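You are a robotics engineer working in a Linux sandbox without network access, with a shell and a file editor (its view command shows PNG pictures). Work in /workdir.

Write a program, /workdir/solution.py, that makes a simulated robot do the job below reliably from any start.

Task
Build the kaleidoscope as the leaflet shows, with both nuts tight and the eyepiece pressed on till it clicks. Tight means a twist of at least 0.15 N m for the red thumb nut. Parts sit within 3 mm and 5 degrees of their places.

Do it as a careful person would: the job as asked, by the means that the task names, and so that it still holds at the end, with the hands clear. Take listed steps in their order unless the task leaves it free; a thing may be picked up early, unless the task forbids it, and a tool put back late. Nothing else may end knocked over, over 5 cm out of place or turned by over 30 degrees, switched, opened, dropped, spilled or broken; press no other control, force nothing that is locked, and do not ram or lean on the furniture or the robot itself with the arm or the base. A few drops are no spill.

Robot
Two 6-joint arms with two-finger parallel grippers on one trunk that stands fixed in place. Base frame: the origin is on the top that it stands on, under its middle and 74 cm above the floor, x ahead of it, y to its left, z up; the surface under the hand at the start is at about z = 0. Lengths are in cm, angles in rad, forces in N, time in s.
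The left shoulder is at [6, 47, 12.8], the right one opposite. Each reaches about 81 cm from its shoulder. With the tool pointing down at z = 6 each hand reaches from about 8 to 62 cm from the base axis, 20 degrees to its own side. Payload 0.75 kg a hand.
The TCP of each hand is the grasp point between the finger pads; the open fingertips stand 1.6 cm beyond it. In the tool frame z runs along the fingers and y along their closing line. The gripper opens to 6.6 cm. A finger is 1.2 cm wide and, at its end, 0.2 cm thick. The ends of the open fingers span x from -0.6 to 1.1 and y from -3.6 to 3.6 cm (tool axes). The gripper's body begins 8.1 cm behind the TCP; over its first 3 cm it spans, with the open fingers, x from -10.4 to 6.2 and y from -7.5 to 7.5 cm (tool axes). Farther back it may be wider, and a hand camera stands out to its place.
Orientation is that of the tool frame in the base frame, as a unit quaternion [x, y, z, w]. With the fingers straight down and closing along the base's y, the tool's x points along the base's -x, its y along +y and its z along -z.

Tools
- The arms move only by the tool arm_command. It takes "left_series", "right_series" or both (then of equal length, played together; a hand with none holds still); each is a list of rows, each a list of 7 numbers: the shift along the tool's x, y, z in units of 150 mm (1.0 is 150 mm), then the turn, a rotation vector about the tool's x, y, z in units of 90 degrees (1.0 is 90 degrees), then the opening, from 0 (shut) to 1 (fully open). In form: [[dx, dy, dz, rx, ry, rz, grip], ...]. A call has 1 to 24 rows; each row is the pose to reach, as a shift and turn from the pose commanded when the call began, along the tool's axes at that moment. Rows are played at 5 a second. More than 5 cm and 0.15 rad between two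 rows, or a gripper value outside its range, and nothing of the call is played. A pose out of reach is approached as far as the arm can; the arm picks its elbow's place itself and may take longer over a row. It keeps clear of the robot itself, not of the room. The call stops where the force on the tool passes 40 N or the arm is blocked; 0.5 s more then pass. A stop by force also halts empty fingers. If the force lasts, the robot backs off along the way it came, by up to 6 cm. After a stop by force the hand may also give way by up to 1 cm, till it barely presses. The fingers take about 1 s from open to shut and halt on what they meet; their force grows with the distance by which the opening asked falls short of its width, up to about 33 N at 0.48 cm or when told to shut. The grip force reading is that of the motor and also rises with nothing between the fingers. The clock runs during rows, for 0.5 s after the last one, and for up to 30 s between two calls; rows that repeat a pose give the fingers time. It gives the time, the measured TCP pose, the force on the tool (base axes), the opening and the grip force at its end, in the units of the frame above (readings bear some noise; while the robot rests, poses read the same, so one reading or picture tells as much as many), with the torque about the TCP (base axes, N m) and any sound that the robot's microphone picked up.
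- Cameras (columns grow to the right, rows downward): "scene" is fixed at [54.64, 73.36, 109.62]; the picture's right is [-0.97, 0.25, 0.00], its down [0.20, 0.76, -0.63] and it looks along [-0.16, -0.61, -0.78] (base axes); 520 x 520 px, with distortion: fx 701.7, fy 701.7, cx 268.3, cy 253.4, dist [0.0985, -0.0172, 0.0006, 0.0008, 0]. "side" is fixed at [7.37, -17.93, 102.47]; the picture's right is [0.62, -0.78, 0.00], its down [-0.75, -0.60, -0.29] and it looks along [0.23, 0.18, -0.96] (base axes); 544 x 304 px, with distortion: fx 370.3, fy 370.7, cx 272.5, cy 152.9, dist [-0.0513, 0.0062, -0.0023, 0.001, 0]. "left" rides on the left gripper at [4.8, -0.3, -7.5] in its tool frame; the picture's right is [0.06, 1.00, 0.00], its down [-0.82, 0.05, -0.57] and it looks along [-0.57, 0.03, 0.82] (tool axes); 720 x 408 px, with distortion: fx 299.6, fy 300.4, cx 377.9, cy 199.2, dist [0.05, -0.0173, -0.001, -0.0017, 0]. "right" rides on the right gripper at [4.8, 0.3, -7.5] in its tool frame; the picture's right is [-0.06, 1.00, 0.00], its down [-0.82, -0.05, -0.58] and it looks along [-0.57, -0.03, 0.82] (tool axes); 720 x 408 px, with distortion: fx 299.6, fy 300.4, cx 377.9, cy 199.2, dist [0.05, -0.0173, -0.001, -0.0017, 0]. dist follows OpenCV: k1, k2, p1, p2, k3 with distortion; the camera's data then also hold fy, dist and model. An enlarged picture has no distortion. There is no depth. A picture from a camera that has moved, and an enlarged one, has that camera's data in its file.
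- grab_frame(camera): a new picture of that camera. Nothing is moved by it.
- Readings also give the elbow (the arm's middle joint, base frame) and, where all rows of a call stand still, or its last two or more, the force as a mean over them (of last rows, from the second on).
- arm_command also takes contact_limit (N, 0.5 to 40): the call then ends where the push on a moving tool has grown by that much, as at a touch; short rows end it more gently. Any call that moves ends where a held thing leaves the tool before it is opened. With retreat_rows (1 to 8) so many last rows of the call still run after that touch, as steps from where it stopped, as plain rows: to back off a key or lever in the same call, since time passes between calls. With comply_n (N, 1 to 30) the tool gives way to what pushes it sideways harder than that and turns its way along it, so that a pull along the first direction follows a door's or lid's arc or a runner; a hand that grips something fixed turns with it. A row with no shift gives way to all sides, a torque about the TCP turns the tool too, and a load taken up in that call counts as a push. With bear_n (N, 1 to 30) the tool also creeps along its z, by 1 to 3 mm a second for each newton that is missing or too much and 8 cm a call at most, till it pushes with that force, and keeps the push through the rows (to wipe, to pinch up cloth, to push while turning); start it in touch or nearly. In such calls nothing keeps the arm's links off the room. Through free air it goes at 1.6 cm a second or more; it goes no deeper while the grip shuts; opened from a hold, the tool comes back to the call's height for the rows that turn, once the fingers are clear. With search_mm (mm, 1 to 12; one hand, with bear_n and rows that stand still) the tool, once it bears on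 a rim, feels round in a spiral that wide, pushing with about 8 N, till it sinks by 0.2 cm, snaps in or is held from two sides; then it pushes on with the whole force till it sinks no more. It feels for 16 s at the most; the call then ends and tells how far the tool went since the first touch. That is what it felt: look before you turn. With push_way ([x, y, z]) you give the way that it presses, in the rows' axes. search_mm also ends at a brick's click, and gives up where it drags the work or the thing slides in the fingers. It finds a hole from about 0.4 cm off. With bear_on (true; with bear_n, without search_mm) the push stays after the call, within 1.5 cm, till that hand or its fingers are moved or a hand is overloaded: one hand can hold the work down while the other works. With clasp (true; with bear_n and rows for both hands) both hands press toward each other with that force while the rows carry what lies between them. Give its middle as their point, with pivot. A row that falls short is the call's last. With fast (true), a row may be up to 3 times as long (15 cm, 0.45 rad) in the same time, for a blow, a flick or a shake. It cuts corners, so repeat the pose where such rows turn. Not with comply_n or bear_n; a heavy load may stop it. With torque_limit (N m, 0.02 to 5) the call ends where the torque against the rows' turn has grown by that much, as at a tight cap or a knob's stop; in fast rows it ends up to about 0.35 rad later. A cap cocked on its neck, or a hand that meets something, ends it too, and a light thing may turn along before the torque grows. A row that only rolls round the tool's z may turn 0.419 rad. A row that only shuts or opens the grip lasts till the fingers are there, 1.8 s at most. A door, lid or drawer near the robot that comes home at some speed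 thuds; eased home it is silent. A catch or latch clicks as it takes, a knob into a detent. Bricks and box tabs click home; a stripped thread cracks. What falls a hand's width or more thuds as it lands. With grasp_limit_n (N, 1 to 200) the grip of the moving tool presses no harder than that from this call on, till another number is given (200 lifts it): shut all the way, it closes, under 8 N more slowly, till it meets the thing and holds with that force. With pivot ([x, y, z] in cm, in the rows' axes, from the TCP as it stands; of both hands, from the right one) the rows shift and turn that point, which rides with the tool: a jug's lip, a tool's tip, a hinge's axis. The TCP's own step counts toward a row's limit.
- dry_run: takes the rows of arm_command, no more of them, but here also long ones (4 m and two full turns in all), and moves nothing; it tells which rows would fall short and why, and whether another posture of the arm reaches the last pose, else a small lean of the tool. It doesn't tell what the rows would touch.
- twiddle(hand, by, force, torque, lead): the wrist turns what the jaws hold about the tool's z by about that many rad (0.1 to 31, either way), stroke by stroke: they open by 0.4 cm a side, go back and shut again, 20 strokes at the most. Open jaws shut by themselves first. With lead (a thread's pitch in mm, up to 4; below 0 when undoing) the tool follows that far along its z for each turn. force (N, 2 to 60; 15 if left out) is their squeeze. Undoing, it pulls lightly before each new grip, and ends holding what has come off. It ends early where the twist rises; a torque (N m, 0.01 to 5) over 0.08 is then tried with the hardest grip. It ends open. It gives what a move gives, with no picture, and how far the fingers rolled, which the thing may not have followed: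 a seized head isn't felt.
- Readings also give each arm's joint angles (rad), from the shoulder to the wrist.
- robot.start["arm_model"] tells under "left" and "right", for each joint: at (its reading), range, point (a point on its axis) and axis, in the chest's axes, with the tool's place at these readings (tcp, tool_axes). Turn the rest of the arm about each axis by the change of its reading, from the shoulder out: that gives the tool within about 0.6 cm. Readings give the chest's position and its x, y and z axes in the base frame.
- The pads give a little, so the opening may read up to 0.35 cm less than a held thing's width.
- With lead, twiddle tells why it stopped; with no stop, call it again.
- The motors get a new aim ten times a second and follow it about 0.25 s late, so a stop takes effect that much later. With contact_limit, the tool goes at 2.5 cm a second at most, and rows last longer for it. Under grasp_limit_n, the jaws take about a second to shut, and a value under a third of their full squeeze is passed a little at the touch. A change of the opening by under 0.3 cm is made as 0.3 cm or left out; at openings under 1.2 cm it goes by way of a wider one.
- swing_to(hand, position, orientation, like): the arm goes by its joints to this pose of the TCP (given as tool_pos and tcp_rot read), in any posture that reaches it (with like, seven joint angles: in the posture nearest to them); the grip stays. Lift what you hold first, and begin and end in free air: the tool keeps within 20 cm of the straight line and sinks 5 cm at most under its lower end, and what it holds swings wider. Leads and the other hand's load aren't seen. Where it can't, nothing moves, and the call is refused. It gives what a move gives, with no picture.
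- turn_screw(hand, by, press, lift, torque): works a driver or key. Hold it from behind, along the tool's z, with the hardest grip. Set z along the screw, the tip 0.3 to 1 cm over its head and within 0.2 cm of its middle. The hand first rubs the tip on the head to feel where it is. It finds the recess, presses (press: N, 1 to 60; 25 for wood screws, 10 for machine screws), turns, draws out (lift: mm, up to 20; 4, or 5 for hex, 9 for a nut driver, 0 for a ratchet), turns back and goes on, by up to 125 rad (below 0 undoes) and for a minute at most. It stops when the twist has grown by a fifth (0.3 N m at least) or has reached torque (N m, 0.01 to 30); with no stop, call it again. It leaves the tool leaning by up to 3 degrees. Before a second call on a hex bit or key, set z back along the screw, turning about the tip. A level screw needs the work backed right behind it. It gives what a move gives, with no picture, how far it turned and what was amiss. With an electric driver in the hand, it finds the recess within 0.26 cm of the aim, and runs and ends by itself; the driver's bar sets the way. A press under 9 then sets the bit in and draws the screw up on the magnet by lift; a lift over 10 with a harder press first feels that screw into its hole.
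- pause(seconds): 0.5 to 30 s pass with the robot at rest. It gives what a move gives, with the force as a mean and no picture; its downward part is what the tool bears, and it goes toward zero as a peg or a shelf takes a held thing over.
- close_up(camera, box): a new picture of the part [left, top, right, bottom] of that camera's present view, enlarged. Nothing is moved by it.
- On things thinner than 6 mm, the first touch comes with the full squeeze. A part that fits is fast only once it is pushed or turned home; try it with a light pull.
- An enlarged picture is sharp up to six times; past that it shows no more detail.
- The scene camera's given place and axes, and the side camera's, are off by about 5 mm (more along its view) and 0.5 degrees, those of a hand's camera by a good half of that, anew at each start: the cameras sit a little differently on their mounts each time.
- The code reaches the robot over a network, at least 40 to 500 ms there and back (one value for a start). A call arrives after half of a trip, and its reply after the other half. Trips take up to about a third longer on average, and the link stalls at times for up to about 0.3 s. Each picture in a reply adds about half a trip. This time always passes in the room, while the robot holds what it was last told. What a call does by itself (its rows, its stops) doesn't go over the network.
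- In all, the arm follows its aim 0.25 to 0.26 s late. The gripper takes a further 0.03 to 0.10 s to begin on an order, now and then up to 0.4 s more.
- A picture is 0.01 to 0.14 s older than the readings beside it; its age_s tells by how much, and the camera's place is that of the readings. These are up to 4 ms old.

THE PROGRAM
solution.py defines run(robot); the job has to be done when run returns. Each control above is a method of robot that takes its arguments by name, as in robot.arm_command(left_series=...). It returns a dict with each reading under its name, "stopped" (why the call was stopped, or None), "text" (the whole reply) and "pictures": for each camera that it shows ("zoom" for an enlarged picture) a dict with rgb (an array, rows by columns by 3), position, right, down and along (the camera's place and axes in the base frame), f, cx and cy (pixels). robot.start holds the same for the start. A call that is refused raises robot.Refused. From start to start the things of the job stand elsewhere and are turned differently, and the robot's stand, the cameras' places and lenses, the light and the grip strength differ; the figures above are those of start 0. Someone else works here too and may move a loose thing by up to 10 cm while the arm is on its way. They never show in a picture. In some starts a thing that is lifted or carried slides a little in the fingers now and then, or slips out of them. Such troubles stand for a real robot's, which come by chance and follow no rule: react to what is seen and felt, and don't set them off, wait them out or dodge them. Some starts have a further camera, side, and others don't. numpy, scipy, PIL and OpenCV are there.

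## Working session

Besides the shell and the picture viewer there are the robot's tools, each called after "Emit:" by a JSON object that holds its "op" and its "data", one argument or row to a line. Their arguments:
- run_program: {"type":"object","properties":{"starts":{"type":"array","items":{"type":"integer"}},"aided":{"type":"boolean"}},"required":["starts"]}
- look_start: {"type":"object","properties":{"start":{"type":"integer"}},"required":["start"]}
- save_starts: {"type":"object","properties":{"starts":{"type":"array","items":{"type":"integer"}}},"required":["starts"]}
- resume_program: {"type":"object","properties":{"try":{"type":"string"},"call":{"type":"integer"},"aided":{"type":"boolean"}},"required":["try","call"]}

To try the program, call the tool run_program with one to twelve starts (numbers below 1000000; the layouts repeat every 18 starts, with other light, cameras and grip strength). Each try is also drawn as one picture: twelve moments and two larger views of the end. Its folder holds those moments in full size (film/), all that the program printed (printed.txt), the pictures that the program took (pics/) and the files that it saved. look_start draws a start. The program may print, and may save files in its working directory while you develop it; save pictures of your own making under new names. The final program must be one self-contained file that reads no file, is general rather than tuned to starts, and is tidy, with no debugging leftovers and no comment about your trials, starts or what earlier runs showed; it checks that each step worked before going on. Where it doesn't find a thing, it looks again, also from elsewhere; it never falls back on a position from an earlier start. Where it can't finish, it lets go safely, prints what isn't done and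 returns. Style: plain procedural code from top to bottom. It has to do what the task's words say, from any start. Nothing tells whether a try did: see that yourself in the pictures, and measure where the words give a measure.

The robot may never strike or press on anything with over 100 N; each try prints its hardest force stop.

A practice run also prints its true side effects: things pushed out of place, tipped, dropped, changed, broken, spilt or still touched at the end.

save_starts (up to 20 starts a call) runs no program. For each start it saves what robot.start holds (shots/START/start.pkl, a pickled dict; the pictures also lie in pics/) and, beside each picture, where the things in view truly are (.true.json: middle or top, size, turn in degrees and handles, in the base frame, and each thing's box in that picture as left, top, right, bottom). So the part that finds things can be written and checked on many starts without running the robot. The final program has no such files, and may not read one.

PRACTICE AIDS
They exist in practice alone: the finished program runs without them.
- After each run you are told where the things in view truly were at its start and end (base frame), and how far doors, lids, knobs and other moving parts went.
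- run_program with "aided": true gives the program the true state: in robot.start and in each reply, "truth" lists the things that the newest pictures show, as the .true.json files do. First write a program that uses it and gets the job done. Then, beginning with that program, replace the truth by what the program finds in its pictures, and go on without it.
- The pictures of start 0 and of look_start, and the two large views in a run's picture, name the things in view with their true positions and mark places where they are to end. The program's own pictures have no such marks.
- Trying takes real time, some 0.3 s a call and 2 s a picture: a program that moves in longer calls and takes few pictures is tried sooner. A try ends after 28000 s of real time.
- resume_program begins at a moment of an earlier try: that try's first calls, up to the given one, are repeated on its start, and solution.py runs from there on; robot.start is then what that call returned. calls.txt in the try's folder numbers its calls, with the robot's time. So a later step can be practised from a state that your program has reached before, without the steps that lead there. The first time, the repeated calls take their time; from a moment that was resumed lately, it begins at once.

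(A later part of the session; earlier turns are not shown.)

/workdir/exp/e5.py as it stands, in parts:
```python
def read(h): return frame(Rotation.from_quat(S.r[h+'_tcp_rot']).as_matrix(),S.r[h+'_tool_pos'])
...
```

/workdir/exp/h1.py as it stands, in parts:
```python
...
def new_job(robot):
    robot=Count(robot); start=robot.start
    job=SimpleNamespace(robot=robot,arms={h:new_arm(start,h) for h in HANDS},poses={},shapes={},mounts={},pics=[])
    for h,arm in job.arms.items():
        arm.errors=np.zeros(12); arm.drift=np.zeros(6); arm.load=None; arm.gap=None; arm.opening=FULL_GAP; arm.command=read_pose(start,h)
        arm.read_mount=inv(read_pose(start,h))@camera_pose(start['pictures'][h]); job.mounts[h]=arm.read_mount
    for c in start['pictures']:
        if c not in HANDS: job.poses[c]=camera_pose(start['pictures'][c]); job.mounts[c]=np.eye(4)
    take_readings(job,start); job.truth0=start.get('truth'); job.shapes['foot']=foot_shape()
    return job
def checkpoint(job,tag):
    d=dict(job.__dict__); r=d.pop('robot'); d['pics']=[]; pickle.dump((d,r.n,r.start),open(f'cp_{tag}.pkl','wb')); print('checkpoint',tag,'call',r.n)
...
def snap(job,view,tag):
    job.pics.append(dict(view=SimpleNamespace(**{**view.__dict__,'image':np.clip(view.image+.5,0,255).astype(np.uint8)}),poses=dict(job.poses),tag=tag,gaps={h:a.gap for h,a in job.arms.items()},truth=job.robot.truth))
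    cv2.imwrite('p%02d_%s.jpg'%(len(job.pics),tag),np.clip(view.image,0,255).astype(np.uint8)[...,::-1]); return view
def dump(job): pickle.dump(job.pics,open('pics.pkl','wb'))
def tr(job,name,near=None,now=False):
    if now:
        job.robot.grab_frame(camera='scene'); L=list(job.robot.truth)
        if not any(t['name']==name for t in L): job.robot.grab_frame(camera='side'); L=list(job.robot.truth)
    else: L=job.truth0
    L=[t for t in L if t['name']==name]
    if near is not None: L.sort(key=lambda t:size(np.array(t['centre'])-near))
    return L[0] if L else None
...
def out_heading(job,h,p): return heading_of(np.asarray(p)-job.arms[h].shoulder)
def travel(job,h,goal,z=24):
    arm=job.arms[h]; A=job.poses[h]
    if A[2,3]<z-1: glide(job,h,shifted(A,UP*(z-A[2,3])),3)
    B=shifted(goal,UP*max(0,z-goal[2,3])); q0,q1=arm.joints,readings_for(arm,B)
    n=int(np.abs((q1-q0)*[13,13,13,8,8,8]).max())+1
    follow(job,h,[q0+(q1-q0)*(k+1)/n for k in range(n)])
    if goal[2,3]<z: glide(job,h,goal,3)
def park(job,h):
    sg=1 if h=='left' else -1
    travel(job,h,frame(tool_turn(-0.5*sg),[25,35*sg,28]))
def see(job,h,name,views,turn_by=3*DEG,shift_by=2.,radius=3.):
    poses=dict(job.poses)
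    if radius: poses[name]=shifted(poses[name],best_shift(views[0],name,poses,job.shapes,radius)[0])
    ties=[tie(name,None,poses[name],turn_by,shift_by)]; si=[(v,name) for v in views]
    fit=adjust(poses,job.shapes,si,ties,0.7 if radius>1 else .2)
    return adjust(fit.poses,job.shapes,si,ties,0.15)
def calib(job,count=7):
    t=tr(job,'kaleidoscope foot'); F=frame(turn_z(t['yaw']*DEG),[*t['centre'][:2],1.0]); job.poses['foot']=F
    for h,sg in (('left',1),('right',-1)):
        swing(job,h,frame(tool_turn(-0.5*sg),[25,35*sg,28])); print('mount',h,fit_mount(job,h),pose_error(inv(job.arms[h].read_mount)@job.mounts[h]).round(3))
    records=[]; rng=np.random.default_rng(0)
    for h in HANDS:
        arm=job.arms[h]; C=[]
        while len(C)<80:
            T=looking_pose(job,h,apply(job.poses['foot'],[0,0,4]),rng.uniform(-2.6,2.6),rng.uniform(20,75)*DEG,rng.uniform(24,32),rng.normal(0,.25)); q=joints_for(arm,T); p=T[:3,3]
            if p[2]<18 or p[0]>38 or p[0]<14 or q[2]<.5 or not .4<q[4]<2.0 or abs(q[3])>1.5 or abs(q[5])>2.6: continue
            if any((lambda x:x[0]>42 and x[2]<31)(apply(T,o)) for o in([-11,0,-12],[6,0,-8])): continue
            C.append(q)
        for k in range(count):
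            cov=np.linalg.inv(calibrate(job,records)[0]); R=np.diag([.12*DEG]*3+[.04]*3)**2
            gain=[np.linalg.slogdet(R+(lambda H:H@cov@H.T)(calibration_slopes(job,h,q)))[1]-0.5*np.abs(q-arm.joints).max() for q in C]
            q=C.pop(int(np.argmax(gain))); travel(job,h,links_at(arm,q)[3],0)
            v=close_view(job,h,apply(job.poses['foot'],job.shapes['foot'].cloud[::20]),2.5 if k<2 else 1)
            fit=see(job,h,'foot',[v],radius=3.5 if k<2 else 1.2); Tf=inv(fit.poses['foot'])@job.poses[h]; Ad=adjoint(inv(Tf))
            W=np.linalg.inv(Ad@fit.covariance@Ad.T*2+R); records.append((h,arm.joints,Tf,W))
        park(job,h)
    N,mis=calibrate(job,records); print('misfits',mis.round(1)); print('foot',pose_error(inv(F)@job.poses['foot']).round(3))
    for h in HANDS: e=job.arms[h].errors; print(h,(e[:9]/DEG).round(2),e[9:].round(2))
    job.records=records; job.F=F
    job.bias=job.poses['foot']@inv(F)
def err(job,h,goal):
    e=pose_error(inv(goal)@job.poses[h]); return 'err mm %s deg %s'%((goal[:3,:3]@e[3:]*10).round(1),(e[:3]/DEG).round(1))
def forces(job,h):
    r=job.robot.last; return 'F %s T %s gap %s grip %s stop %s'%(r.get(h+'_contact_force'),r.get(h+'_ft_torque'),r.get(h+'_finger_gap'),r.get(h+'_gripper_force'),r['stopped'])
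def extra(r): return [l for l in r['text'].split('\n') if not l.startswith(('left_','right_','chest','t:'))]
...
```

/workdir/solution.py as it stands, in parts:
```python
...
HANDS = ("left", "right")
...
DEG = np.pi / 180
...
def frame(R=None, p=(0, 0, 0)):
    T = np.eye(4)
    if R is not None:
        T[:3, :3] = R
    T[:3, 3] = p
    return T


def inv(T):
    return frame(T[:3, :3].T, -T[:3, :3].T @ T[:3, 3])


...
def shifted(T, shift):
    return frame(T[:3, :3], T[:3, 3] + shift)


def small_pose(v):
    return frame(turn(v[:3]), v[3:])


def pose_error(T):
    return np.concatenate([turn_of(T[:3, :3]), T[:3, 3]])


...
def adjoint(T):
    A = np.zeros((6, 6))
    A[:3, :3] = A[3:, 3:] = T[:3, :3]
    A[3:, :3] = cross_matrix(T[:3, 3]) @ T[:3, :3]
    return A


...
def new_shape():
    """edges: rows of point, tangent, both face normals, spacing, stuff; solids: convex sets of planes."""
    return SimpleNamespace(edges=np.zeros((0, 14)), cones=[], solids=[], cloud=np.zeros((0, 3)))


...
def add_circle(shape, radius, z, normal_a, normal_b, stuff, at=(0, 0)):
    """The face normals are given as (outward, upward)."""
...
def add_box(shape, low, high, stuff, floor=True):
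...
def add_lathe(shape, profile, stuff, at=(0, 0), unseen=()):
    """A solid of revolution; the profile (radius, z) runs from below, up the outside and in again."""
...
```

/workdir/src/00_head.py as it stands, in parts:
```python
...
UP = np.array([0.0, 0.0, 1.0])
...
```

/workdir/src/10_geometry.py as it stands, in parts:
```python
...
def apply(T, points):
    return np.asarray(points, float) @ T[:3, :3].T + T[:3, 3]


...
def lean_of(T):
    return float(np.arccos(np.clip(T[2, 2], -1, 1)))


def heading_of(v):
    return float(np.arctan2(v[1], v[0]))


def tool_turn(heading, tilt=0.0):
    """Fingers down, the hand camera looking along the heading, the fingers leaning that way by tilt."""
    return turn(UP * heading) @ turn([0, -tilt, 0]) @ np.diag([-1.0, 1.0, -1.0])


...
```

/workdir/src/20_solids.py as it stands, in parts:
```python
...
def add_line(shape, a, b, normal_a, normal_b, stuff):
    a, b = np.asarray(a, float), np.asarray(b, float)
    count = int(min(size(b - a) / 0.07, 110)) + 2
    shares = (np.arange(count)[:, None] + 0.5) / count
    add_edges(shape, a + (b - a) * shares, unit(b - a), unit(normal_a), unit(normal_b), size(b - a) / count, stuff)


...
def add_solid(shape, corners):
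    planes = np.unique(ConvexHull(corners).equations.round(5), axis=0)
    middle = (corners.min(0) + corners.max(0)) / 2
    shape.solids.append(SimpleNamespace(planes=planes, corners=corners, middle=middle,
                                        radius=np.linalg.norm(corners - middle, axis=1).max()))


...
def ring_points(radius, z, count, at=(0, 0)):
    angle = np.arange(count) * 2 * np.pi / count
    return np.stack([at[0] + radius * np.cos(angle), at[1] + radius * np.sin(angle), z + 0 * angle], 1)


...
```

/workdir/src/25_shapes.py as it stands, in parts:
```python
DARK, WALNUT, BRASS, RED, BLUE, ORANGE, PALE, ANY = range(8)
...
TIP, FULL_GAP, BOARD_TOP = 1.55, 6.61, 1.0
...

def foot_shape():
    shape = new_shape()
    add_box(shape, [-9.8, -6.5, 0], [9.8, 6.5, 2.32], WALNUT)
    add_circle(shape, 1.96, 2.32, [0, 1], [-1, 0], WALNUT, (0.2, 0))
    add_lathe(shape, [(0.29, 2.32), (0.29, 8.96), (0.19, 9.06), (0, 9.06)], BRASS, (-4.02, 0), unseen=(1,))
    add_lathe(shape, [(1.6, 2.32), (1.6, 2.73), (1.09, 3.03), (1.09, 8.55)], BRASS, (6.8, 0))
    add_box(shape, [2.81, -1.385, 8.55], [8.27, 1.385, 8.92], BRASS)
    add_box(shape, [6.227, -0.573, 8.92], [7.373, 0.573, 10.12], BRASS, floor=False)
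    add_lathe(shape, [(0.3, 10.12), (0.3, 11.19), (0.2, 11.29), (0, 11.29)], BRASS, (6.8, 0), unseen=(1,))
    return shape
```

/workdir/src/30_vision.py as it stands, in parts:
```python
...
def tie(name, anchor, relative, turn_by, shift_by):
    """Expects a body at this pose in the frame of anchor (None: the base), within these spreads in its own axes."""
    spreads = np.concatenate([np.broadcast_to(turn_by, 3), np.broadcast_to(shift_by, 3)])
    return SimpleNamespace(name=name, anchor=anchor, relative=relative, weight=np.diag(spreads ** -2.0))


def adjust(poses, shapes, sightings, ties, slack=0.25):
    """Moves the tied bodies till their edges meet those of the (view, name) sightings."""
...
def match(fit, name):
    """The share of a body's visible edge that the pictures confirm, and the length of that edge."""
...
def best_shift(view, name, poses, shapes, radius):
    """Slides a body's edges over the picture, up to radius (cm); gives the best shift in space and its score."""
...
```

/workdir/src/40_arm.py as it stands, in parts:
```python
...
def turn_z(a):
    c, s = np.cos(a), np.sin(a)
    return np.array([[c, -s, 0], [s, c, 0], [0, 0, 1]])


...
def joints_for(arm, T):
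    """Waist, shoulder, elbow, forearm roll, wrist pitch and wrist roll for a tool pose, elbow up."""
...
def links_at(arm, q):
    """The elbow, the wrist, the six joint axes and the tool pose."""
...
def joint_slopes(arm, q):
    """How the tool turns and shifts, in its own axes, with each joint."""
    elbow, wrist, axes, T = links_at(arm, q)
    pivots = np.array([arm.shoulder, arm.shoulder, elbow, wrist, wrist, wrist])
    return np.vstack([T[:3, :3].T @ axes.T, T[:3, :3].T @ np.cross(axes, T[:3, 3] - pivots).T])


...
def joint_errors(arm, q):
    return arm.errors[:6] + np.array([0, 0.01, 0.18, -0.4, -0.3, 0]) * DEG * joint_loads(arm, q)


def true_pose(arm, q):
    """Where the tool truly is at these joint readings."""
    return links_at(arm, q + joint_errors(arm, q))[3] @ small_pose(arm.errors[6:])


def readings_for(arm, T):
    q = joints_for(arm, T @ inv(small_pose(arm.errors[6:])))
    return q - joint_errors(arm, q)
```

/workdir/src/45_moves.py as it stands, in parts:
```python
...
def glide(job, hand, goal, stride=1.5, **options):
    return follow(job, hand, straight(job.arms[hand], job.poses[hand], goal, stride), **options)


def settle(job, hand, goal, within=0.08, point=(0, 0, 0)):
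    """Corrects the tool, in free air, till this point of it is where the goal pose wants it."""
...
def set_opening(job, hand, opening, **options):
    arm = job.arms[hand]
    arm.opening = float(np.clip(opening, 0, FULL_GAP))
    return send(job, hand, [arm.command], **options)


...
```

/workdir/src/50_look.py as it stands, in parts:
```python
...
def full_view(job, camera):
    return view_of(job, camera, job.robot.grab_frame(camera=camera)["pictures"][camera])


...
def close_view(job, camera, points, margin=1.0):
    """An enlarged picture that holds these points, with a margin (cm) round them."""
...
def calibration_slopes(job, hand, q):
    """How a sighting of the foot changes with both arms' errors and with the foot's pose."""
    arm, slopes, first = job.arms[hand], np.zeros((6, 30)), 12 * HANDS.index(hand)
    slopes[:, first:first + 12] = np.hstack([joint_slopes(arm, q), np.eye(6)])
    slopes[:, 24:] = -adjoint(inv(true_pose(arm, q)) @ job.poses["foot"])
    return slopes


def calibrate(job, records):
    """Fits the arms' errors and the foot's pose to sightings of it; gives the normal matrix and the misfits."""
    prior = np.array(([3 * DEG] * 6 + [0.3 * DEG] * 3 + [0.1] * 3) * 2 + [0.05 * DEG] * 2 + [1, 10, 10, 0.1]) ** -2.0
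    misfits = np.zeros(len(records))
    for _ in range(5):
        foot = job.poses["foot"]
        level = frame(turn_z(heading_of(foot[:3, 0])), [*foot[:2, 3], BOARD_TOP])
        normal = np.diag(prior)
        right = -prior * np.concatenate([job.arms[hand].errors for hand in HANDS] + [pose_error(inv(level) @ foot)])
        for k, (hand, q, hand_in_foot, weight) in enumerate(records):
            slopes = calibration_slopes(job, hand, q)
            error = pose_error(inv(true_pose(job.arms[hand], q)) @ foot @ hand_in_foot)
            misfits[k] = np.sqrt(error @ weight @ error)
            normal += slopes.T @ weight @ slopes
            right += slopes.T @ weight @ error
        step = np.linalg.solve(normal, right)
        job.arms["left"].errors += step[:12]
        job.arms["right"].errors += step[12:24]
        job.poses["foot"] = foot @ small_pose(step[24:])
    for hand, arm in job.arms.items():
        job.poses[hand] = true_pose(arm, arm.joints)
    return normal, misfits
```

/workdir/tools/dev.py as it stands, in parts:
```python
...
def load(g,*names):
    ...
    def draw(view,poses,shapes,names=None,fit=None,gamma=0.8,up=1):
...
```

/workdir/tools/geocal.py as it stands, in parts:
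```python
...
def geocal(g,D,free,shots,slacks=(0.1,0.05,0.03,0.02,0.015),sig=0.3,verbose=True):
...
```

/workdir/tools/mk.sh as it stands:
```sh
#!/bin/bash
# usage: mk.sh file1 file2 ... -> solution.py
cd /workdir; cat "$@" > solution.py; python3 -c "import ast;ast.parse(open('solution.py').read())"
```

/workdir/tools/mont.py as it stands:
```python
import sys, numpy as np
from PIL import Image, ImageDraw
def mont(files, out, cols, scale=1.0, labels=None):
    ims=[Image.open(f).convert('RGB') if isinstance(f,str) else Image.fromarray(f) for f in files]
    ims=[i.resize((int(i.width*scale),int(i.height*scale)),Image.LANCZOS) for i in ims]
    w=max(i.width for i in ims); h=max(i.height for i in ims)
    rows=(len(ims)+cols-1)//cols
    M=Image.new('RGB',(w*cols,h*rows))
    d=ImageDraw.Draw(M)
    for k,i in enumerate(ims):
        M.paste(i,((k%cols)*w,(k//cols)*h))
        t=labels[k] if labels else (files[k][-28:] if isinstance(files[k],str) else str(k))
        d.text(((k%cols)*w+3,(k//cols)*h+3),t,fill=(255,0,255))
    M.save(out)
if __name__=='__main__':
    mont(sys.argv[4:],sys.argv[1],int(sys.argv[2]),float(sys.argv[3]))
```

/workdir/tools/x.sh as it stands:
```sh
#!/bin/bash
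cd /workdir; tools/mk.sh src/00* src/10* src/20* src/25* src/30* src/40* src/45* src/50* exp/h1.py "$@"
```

```bash
cd /workdir; cp src/40_arm.py /tmp/40_old.py; python3 - <<'E'
s=open('src/40_arm.py').read()
a=s.index('def true_pose(')
s=s[:a]+'''def true_pose(arm, q):
    """Where the tool truly is at these joint readings. The errors are those of joints, tool and shoulder."""
    T = shifted(links_at(arm, q + joint_errors(arm, q))[3], -arm.shoulder)
    return shifted(small_pose(arm.errors[12:]) @ T @ small_pose(arm.errors[6:12]), arm.shoulder)


def readings_for(arm, T):
    T = inv(small_pose(arm.errors[12:])) @ shifted(T, -arm.shoulder) @ inv(small_pose(arm.errors[6:12]))
    q = joints_for(arm, shifted(T, arm.shoulder))
    return q - joint_errors(arm, q)

'''
open('src/40_arm.py','w').write(s)
s=open('src/50_look.py').read()
s=s.replace('''np.zeros((6, 30)), 12 * HANDS.index(hand)
    slopes[:, first:first + 12] = np.hstack([joint_slopes(arm, q), np.eye(6)])
    slopes[:, 24:] = -adjoint(inv(true_pose(arm, q)) @ job.poses["foot"])''','''np.zeros((6, 42)), 18 * HANDS.index(hand)
    back = inv(true_pose(arm, q))
    slopes[:, first:first + 18] = np.hstack([joint_slopes(arm, q), np.eye(6), adjoint(back @ frame(None, arm.shoulder))])
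    slopes[:, 36:] = -adjoint(back @ job.poses["foot"])''')
s=s.replace('''np.array(([3 * DEG] * 6 + [0.3 * DEG] * 3 + [0.1] * 3) * 2 + [0.05 * DEG] * 2 + [1, 10, 10, 0.1]) ** -2.0''','''np.array(2 * ([3 * DEG] * 6 + [0.25 * DEG] * 3 + [0.08] * 3 + [0.3 * DEG] * 3 + [0.3, 0.3, 0.2])
                     + [0.01 * DEG] * 2 + [1, 10, 10, 0.01]) ** -2.0''')
s=s.replace("step[:12]","step[:18]").replace("step[12:24]","step[18:36]").replace("step[24:]","step[36:]")
open('src/50_look.py','w').write(s)
s=open('exp/h1.py').read()
s=s.replace("np.zeros(12)","np.zeros(18)").replace("print(h,(e[:9]/DEG).round(2),e[9:].round(2))","print(h,(e[:9]/DEG).round(2),e[9:12].round(2),(e[12:15]/DEG).round(2),e[15:].round(2))")
open('exp/h1.py','w').write(s)
s=open('src/25_shapes.py').read()
s=s[:s.index('def foot_shape')]+'''def foot_shape():
    shape = new_shape()
    add_box(shape, [-9.8, -6.5, 0.2], [9.8, 6.5, 2.52], WALNUT)
    add_circle(shape, 1.96, 2.52, [0, 1], [-1, 0], WALNUT, (0.2, 0))
    add_lathe(shape, [(0.29, 2.52), (0.29, 9.16), (0.19, 9.26), (0, 9.26)], BRASS, (-4.02, 0), unseen=(1,))
    add_lathe(shape, [(1.6, 2.52), (1.6, 2.93), (1.09, 3.23), (1.09, 8.75)], BRASS, (6.8, 0))
    add_box(shape, [2.81, -1.385, 8.75], [8.27, 1.385, 9.12], BRASS)
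    add_box(shape, [6.227, -0.573, 9.12], [7.373, 0.573, 10.32], BRASS, floor=False)
    add_lathe(shape, [(0.3, 10.32), (0.3, 11.39), (0.2, 11.49), (0, 11.49)], BRASS, (6.8, 0), unseen=(1,))
    return shape

'''
open('src/25_shapes.py','w').write(s)
E
cat > /tmp/c2.py <<'E'
from dev import *
load(globals(),'00','10','20','25','30','40','45','50')
old={}; load(old,'00','10'); exec(open('/tmp/40_old.py').read(),old)
d,n,start=pickle.load(open('runs/011_start11/cp_cal.pkl','rb')); P=pickle.load(open('runs/011_start11/pics.pkl','rb'))
for p in P: p['q']={h:old['readings_for'](d['arms'][h],p['poses'][h]) for h in HANDS}
job=SimpleNamespace(**d)
for a in job.arms.values(): a.errors=np.zeros(18)
rec=[(h,q,frame(None,[0,0,.2])@T,W) for h,q,T,W in job.records]
print(calibrate(job,rec)[1].round(1)); print(pose_error(inv(job.F)@job.poses['foot']))
for h in HANDS: e=job.arms[h].errors; print(h,(e[:9]/DEG).round(2),e[9:12].round(2),(e[12:15]/DEG).round(2),e[15:].round(2))
B=job.poses['foot']@inv(job.F)
for p in P: p['poses']={h:inv(B)@true_pose(job.arms[h],p['q'][h]) for h in HANDS}; p['view'].image=p['view'].image.astype(np.float32)
pickle.dump(P,open('/tmp/parts11.pkl','wb'))
for i,p in enumerate(P): print(i,p['tag'],end='; ')
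ims=[p['view'].image[:,155:565].astype(np.uint8) for p in P]
mont(ims[:16],'view/m1.png',4,0.85); mont(ims[16:32],'view/m2.png',4,.85); mont(ims[32:],'view/m3.png',4,.85)
E
./py /tmp/c2.py
```

```text
[1.4 0.9 1.4 1.4 0.9 0.5 1.5 0.8 0.4 1.1 1.  0.9 1.  1.7 0.9 1.4 1.4 0.8 0.7 1.  0.6 1.4 2.6 1.5]
[-0.     0.    -0.007  0.246 -0.001  0.   ]
left [ 1.57 -0.19 -0.22 -4.41 -0.17  0.24 -0.03  0.06  0.  ] [-0.03 -0.03 -0.04] [ 0.05 -0.2  -0.  ] [-0.01  0.17 -0.16]
right [ 0.47  0.03 -0.9  -1.25  0.06 -2.85 -0.18  0.09 -0.02] [ 0.05  0.01 -0.05] [-0.27  0.07 -0.02] [ 0.01 -0.17 -0.02]
0 red_thumb_nut; 1 red_thumb_nut; 2 red_thumb_nut; 3 red_thumb_nut; 4 round_mirror; 5 round_mirror; 6 round_mirror; 7 round_mirror; 8 red_thumb_nut; 9 red_thumb_nut; 10 red_thumb_nut; 11 red_thumb_nut; 12 black_spacer; 13 black_spacer; 14 black_spacer; 15 black_spacer; 16 blue_glass_wheel; 17 blue_glass_wheel; 18 blue_glass_wheel; 19 blue_glass_wheel; 20 mirror_prism; 21 mirror_prism; 22 mirror_prism; 23 mirror_prism; 24 black_eyepiece; 25 black_eyepiece; 26 black_eyepiece; 27 black_eyepiece; 28 orange_glass_wheel; 29 orange_glass_wheel; 30 orange_glass_wheel; 31 orange_glass_wheel; 32 wooden_arm; 33 wooden_arm; 34 wooden_arm; 35 wooden_arm; 36 ring; 37 ring; 38 ring; 39 ring; 40 brass_tube; 41 brass_tube; 42 brass_tube; 43 brass_tube; 
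```

```bash
cd /workdir; ./py -c "
from dev import *
import numpy as np
P=pickle.load(open('/tmp/parts11.pkl','rb'))
ims=[p['view'].image[:,155:565].astype(np.uint8) for p in P]
mont([ims[i] for i in (0,1,4,5,12,13,16,17,20,21,22,23,24,25,32,33,36,37,40,41)],'view/m1.png',5,0.8)"
```

```text
(no output)
```

View /workdir/view/m1.png

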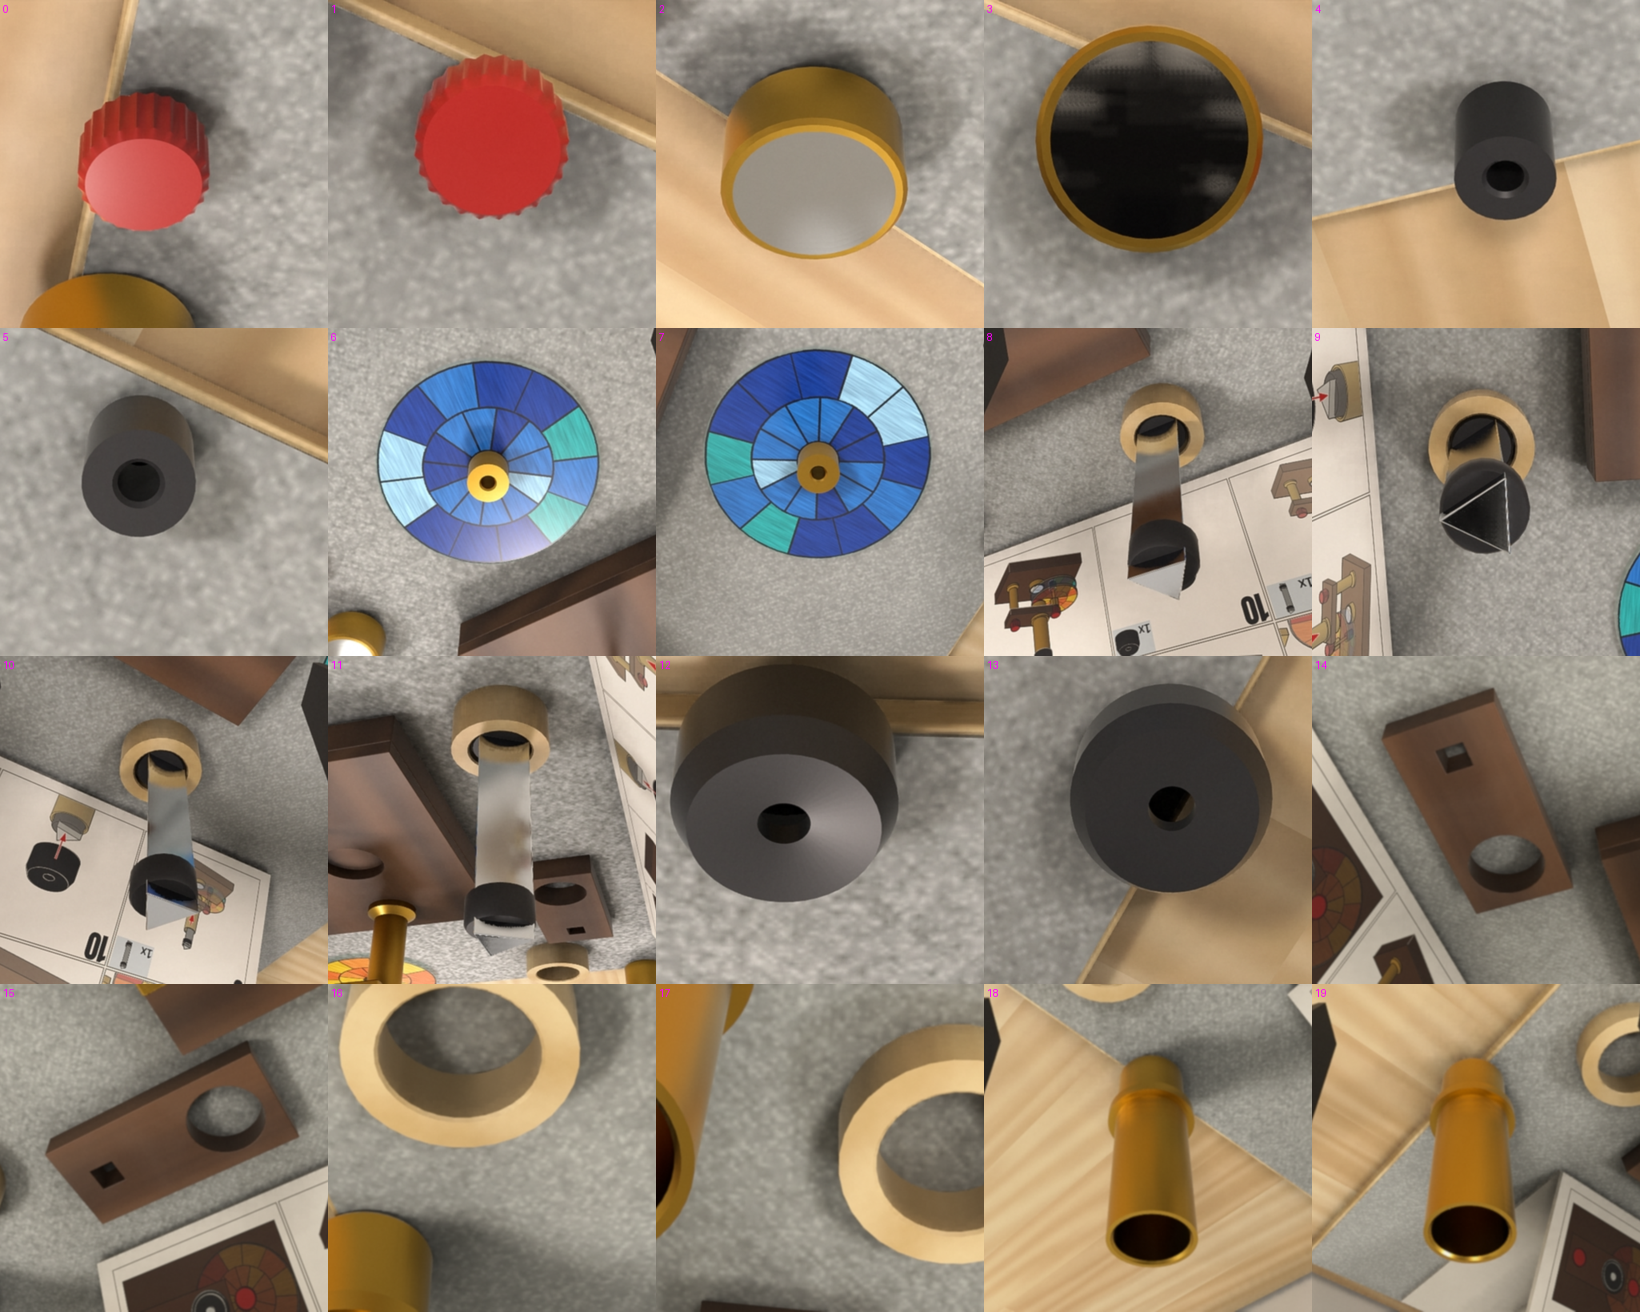

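```bash
cd /workdir; cat > /tmp/g1.py <<'E'
from dev import *
from geocal import geocal
load(globals(),'00','10','20','25','30','40','45','50')
def likeness(c,s): return np.ones(c.shape[:-1])
P=pickle.load(open('/tmp/parts11.pkl','rb'))
def lathe(prof,unseen=(),extra=None):
    def b(D):
        d=SimpleNamespace(**D); s=new_shape(); add_lathe(s,prof(d),0,unseen=unseen)
        if extra: extra(s,d)
        return {'p':s}
    return b
def arm(D):
    d=SimpleNamespace(**D); s=new_shape(); add_box(s,[-d.L,-d.W,0],[d.L,d.W,d.H],1); add_circle(s,d.r,d.H,[0,1],[-1,0],1,(d.x,0))
    for k in range(4):
        R=turn_z(k*np.pi/2); add_line(s,R@[d.g,-d.g,d.H]+[d.gx,0,0],R@[d.g,d.g,d.H]+[d.gx,0,0],UP,-R[:,0],1)
    return {'p':s}
def prism(D):
    d=SimpleNamespace(**D); s=new_shape(); add_lathe(s,[(0,d.z0),(d.r,d.z0),(d.r,d.z1),(0,d.z1)],0)
    add_lathe(s,[(0,d.b0),(d.r,d.b0),(d.r,d.b1),(0,d.b1)],0,unseen=(1,))
    C=ring_points(d.t,0,3)
    for k in range(3):
        a,b,c=C[k],C[(k+1)%3],C[(k+2)%3]
        add_line(s,a+UP*d.b1,a+UP*d.z0,-c,-b,0); add_line(s,a+UP*d.H,b+UP*d.H,UP,-c,0)
    add_solid(s,np.vstack([C,C+UP*d.H]))
    add_lathe(s,[(d.ro,0),(d.ro,d.rh),(d.ri,d.rh),(d.ri,d.rh-.1)],0); s.solids.pop()
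    return {'p':s}
parts={
'nut':([range(0,4),range(8,12)],dict(rk=1.18,z0=.6,z1=1.65,rt=1.05,H=1.8),lathe(lambda d:[(0,d.z0),(d.rk,d.z0),(d.rk,d.z1),(d.rt,d.H),(0,d.H)])),
'mirror':([range(4,8)],dict(r=1.9,c0=.1,z1=1.8,rt=1.8,H=1.9,ri=1.67),lathe(lambda d:[(d.r-d.c0,0),(d.r,d.c0),(d.r,d.z1),(d.rt,d.H),(0,d.H)],extra=lambda s,d:add_circle(s,d.ri,d.H,[0,1],[0,1],0))),
'spacer':([range(12,16)],dict(r=.9,z0=0.,H=1.8,ri=.41,rb=.33,zb=1.72),lathe(lambda d:[(0,d.z0),(d.r,d.z0),(d.r,d.H),(d.ri,d.H),(d.rb,d.zb),(d.rb,1)])),
'wheel':([range(16,20),range(28,32)],dict(r=5.7,z=.4,ri=3.3,rh=1.0,H=2.0,rb=.41),lathe(lambda d:[(0,0),(d.r,0),(d.r,d.z),(d.rh,d.z),(d.rh,d.H),(d.rb,d.H),(d.rb,1.5)],unseen=(1,),extra=lambda s,d:add_circle(s,d.rh,d.z,[0,1],[1,0],0))),
'prism':([range(20,24)],dict(r=1.45,z0=10.2,z1=11.3,b0=.3,b1=1.5,t=1.35,H=11.8,ro=2.2,ri=1.55,rh=2.2),prism),
'eye':([range(24,28)],dict(r=2.15,z0=0.,z1=1.75,rt=1.8,H=2.3,ri=.5),lathe(lambda d:[(0,d.z0),(d.r,d.z0),(d.r,d.z1),(d.rt,d.H),(d.ri,d.H),(d.ri,2)])),
'arm':([range(32,36)],dict(L=5.6,W=2.6,H=1.4,r=1.87,x=-3.0,g=.65,gx=3.6),arm),
'ring':([range(36,40)],dict(ro=2.65,ri=1.95,H=2.2),lathe(lambda d:[(0,0),(d.ro,0),(d.ro,d.H),(d.ri,d.H),(d.ri,1)])),
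'tube':([range(40,44)],dict(r=1.8,c=.15,rc=2.2,z0=3.2,z1=3.7,H=10.8,ri=1.6,r2=1.8),lathe(lambda d:[(d.r-d.c,0),(d.r,d.c),(d.r,d.z0),(d.rc,d.z0),(d.rc,d.z1),(d.r2,d.z1),(d.r2,d.H),(d.ri,d.H),(d.ri,9)])),
}
ims=[]
for name in sys.argv[1:]:
    groups,D,build=parts[name]; shots=[]
    for g in groups:
        t=P[g[0]]['t']; best=None
        for yaw in ([t.get('yaw',0)] if name not in('prism','arm') else t['yaw']+np.array([0,180] if name=='arm' else [0,30,60,90])):
            T=frame(turn_z(yaw*DEG),[*t['centre'][:2],1.0]); poses={'p':T}; si=[]; ties=[]
            for i in g:
                v=P[i]['view']; v.holder='c%d'%i; poses[v.holder]=P[i]['poses'][P[i]['h']]; si.append((v,'p')); ties.append(tie(v.holder,None,poses[v.holder],.08*DEG,.03))
            if name=='ring': poses['p']=T=shifted(T,best_shift(si[0][0],'p',poses,build(D),2.5)[0]); T[2,3]=1
            ties.append(tie('p',None,T,[.05*DEG,.05*DEG,.3],[1,1,.05]))
            fit=adjust(poses,build(D),si,ties,0.25 if name!='ring' else .8)
            if best is None or match(fit,'p')[0]>best[0]: best=(match(fit,'p')[0],dict(poses=fit.poses,sightings=si,ties=ties,build=build))
        shots.append(best[1])
    print(name); D=geocal(globals(),D,list(D),shots,(0.1,0.06,0.04,0.03,0.02,0.015),0.2,verbose=False)
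    for sh in shots: print('   at',sh['poses']['p'][:3,3],heading_of(sh['poses']['p'][:3,0])/DEG)
    sh=shots[0]; fit=adjust(sh['poses'],build(D),sh['sightings'],sh['ties'],0.03); print('   match',match(fit,'p'))
    ims+=[draw(v,None,None,fit=fit)[:,155:565] for v,_ in sh['sightings'][:2]]
mont(ims,'view/m1.png',6,0.7)
E
./py /tmp/g1.py nut mirror spacer wheel prism eye arm ring tube
```

```text
nut
rk=1.213(0.002), z0=0.518(0.044), z1=1.546(0.044), rt=1.085(0.002), H=1.763(0.043)
   at [16.559 17.407  0.997] 167.9999996456384
   at [17.145  1.238  0.989] -165.00000024995413
   match (0.786025397192747, 54.45536817375847)
mirror
r=1.901(0.004), c0=0.087(0.061), z1=1.769(0.058), rt=1.804(0.004), H=1.890(0.058), ri=1.652(0.003)
   at [16.965 11.786  0.997] 17.00000011541433
   match (0.8736784257567304, 102.37055420871204)
spacer
r=0.897(0.002), z0=-0.012(0.058), H=1.797(0.056), ri=0.413(0.004), rb=0.332(0.004), zb=1.712(0.057)
   at [27.603 29.194  0.999] 64.99999992212564
   match (0.8515109905610679, 51.281276203426856)
wheel
r=5.617(0.006), z=0.487(0.044), ri=3.300(0.200), rh=1.007(0.002), H=2.054(0.043), rb=0.366(0.005)
   at [28.98  18.113  0.986] 85.00000109923602
   at [ 21.39  -25.176   1.023] -60.99994701969727
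   match (0.9000078822414834, 164.61459357266483)
prism
r=1.424(0.003), z0=9.875(0.048), z1=11.224(0.047), b0=0.300(0.200), b1=1.336(0.054), t=1.426(0.003), H=11.754(0.047), ro=2.394(0.004), ri=1.586(0.005), rh=2.183(0.051)
   at [41.114  8.949  0.961] 2.055031528145787
   match (0.8026946666665301, 233.39415317927057)
eye
r=2.146(0.004), z0=0.005(0.057), z1=1.608(0.056), rt=1.800(0.003), H=2.311(0.055), ri=0.443(0.006)
   at [42.677 30.382  0.992] -22.000002340769605
   match (0.8001934140609451, 99.49631373629597)
arm
L=5.592(0.007), W=2.595(0.004), H=1.326(0.009), r=1.851(0.004), x=-2.997(0.006), g=0.641(0.005), gx=3.603(0.008)
   at [ 41.34  -12.122   1.058] -87.93553442851446
   match (0.8392109035070227, 202.81345627461207)
ring
ro=2.635(0.005), ri=1.968(0.005), H=2.361(0.031)
   at [ 39.642 -23.75    0.987] 3.3967497410076687e-08
   match (0.17215512022220694, 121.80614592913034)
tube
r=1.756(0.007), c=0.095(0.058), rc=2.189(0.005), z0=3.220(0.054), z1=3.838(0.052), H=10.866(0.048), ri=1.603(0.004), r2=1.792(0.003)
   at [ 46.08  -28.575   1.011] -14.999988162320689
   match (0.784728224842664, 196.33761456423855)
```

```bash
cd /workdir
cat >> src/25_shapes.py <<'E'

def lathe_shape(profile, stuff, unseen=()):
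    shape = new_shape()
    add_lathe(shape, profile, stuff, unseen=unseen)
    return shape


def wheel_shape(stuff):
    shape = lathe_shape([(0, 0), (5.68, 0), (5.68, 0.38), (5.62, 0.45), (1.0, 0.45)], stuff, unseen=(1, 2))
    add_lathe(shape, [(1.0, 0.45), (1.0, 2.0), (0.4, 2.0), (0.33, 1.9)], BRASS)
    add_circle(shape, 1.0, 0.45, [0, 1], [1, 0], BRASS)
    return shape


def mirror_shape():
    shape = lathe_shape([(0, 0), (1.8, 0), (1.9, 0.1), (1.9, 1.78), (1.8, 1.9), (0, 1.9)], BRASS, unseen=(1,))
    add_circle(shape, 1.65, 1.9, [0, 1], [0, 1], ANY)
    return shape


def arm_shape():
    shape = new_shape()
    add_box(shape, [-5.6, -2.6, 0.03], [5.6, 2.6, 1.39], WALNUT)
    add_circle(shape, 1.85, 1.39, [0, 1], [-1, 0], ANY, (-3.0, 0))
    for quarter in range(4):
        R = turn_z(quarter * np.pi / 2)
        add_line(shape, R @ [0.64, -0.64, 1.39] + [3.6, 0, 0], R @ [0.64, 0.64, 1.39] + [3.6, 0, 0], UP, -R[:, 0], ANY)
    return shape


def prism_shape():
    shape = lathe_shape([(0, 9.9), (1.43, 9.9), (1.43, 11.25), (0, 11.25)], DARK)
    add_lathe(shape, [(0, 0), (1.43, 0), (1.43, 1.35), (0, 1.35)], DARK)
    corners = ring_points(1.42, 0, 3)
    for a, b, c in zip(corners, np.roll(corners, -1, 0), np.roll(corners, -2, 0)):
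        add_line(shape, a + UP * 1.35, a + UP * 9.9, -c, -b, ANY)
        add_line(shape, a + UP * 11.78, b + UP * 11.78, UP, -c, ANY)
    add_solid(shape, np.vstack([corners, corners + UP * 11.78]))
    shape.cloud = np.vstack([shape.cloud] + [ring_points(1.42, z, 6) for z in np.arange(1.8, 12, 0.7)])
    return shape


def ring_shape(outer, inner):
    shape = lathe_shape([(0, 0), (outer, 0), (outer, 2.2), (inner, 2.2), (inner, 0.5)], PALE)
    shape.solids = []
    rims = [ring_points(radius, z, 10) for radius in (outer, inner) for z in (0, 2.2)]
    for k in range(10):
        add_solid(shape, np.vstack([rim[[k, k - 1]] for rim in rims]))
    shape.cloud = shape.cloud[np.hypot(*shape.cloud[:, :2].T) > inner - 0.01]
    return shape


def part_shapes():
    nut = lathe_shape([(0, 0), (0.7, 0), (0.7, 0.55), (1.2, 0.55), (1.2, 1.58), (1.085, 1.8), (0, 1.8)], RED)
    return {
        "foot": foot_shape(), "mirror": mirror_shape(), "arm": arm_shape(), "prism": prism_shape(),
        "blue wheel": wheel_shape(BLUE), "orange wheel": wheel_shape(ORANGE), "axle nut": nut, "post nut": nut,
        "spacer": lathe_shape([(0.33, 0.08), (0.41, 0), (0.9, 0), (0.9, 1.8), (0.41, 1.8), (0.33, 1.72)], DARK),
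        "eyepiece": lathe_shape([(0, 0), (2.15, 0), (2.15, 1.6), (1.8, 2.3), (0.45, 2.3), (0.45, 2.0)], DARK),
        "tube": lathe_shape([(0, 0), (1.66, 0), (1.77, 0.1), (1.77, 3.2), (2.19, 3.2), (2.19, 3.8), (1.79, 3.8), (1.79, 10.8),
                             (1.6, 10.8), (1.5, 10.6)], BRASS, unseen=(1,)),
        "prism ring": ring_shape(2.4, 1.59), "tube ring": ring_shape(2.75, 1.95)}

E
cat > exp/h2.py <<'E'

TRUE={'spacer':'black spacer','mirror':'round mirror','blue wheel':'blue glass wheel','orange wheel':'orange glass wheel','arm':'wooden arm','tube':'brass tube','prism':'mirror prism','axle nut':'red thumb nut','post nut':'red thumb nut','eyepiece':'black eyepiece'}
def pts(job,name): return apply(job.poses[name],job.shapes[name].cloud[::7])
def from_truth(job):
    job.shapes.update(part_shapes())
    for n,tn in TRUE.items():
        t=[t for t in job.truth0 if t['name']==tn][n=='post nut']
        job.poses[n]=job.bias@frame(turn_z((t['yaw']+(90 if n=='prism' else 0))*DEG),[*t['centre'][:2],t['foot_top_z'][0]])
def info(job,name):
    T=job.poses[name]; t=tr(job,TRUE[name],T[:3,3],True); f=tr(job,'kaleidoscope foot',None,True); H=job.shapes[name].cloud[:,2].max()
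    print('   truth',name,t and (t['centre'],t['yaw'],t['tilt'],t['foot_top_z']),'mine',apply(inv(job.bias)@T,[0,0,H/2]).round(2),'lean %.1f'%(lean_of(T)/DEG),'foot',f and (f['centre'],f['yaw']))
def refine(job,h,name,tag=''):
    v=snap(job,close_view(job,h,pts(job,name),1.),name+tag); fit=see(job,h,name,[v],[.3*DEG,.3*DEG,.2],[1,1,.08],1.0)
    print(' ',name,'refine',np.round(match(fit,name),2),(fit.poses[name][:3,3]-job.poses[name][:3,3]).round(2)); job.poses[name]=fit.poses[name]
def in_hand(job,h,tag=''):
    arm=job.arms[h]; name=arm.load; v=snap(job,close_view(job,h,pts(job,name),.4),name+'_held'+tag)
    t=tie(name,h,arm.load_pose,1,1); A=adjoint(arm.load_pose); t.weight=A.T@np.diag(np.array([2*DEG,6*DEG,3*DEG,.3,.15,.3])**-2.)@A
    fit=adjust(job.poses,job.shapes,[(v,name)],[t],.25); new=inv(job.poses[h])@fit.poses[name]; e=pose_error(new@inv(arm.load_pose))
    print(' ',name,'in hand',np.round(match(fit,name),2),(e[:3]/DEG).round(1),(new[:3,3]-arm.load_pose[:3,3]).round(2),'sd',np.sqrt(np.diag(fit.covariance)).round(3)); arm.load_pose=new; job.poses[name]=fit.poses[name]
def foot_look(job,h):
    v=snap(job,full_view(job,h),'foot'); fit=see(job,h,'foot',[v],[.3*DEG,.3*DEG,1*DEG],[.4,.4,.1],0); e=pose_error(inv(job.poses['foot'])@fit.poses['foot'])
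    print('  foot look',np.round(match(fit,'foot'),2),(e[:3]/DEG).round(2),e[3:].round(2),'sd',np.sqrt(np.diag(fit.covariance))[3:].round(3)); job.poses['foot']=fit.poses['foot']
def grab_part(job,h,name,point,width,heading=None,tilt=0,xoff=.4,z=24,**kw):
    arm=job.arms[h]; P=lambda:apply(job.poses[name],point); R=tool_turn(out_heading(job,h,P()) if heading is None else heading,tilt)
    G=lambda:frame(R,P()-R@[xoff,0,TIP]); set_opening(job,h,width+1.6)
    travel(job,h,G()@frame(None,[0,0,-5]),z); refine(job,h,name); glide(job,h,G()); settle(job,h,G()); set_opening(job,h,0,**kw); print(' ',name,'shut',err(job,h,G()),forces(job,h))
    arm.load=name; arm.load_pose=inv(job.poses[h])@job.poses[name]; glide(job,h,shifted(job.poses[h],UP*4)); in_hand(job,h); info(job,name)
def hover(job,h,seat,entry,heading=None,z=24):
    """seat: part pose in the foot frame; entry: height over the seat at which it first meets"""
    arm=job.arms[h]
    def goal(up):
        S=job.poses['foot']@seat
        if heading is not None:
            R=S[:3,:3]@inv(arm.load_pose)[:3,:3]; S=S@frame(turn_z(heading-heading_of(-R[:,0]+R[:,2])))
        return shifted(S@inv(arm.load_pose),UP*up)
    travel(job,h,goal(entry+1.5),z); in_hand(job,h,'2'); foot_look(job,h); glide(job,h,goal(entry+.3)); settle(job,h,goal(entry+.3),point=arm.load_pose[:3,3]); print('  hover',err(job,h,goal(entry+.3)))
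    return goal
def lower(job,h,goal,up,limit=6):
    r=glide(job,h,goal(up),.8,contact_limit=limit); print('  lower',err(job,h,goal(0)),forces(job,h)[:110],extra(r)[2:]); return r
def let_go(job,h,up=7,more=1.):
    arm=job.arms[h]; name=arm.load; arm.load=None; set_opening(job,h,arm.gap+more); glide(job,h,shifted(job.poses[h],UP*up)); info(job,name); snap(job,full_view(job,h),name+'_end')
def at(x,z): return frame(None,[x,0,z])
E
cat > exp/e9.py <<'E'
def run(robot):
    job=new_job(robot); calib(job,6); from_truth(job); checkpoint(job,'cal'); fh=heading_of(job.poses['foot'][:3,0])
    h='left'
    grab_part(job,h,'spacer',[0,0,.7],1.8); g=hover(job,h,at(-4.02,2.52),6.74,-1.0); lower(job,h,g,-.2); let_go(job,h); checkpoint(job,'spacer')
    grab_part(job,h,'mirror',[0,0,1.0],3.8); g=hover(job,h,at(.2,1.8),.72,fh); lower(job,h,g,-.3); let_go(job,h,9,.6); checkpoint(job,'mirror')
    grab_part(job,h,'blue wheel',[0,0,.8],2); g=hover(job,h,at(-4.02,4.32),4.94,-1.0); lower(job,h,g,-.2); let_go(job,h); park(job,h); checkpoint(job,'blue')
    h='right'
    grab_part(job,h,'orange wheel',[0,0,.8],2); g=hover(job,h,at(-4.02,6.32),2.94,1.0); lower(job,h,g,-.2); let_go(job,h); park(job,h); checkpoint(job,'orange')
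    dump(job)
E
tools/x.sh exp/h2.py exp/e9.py
```

```text
(no output)
```

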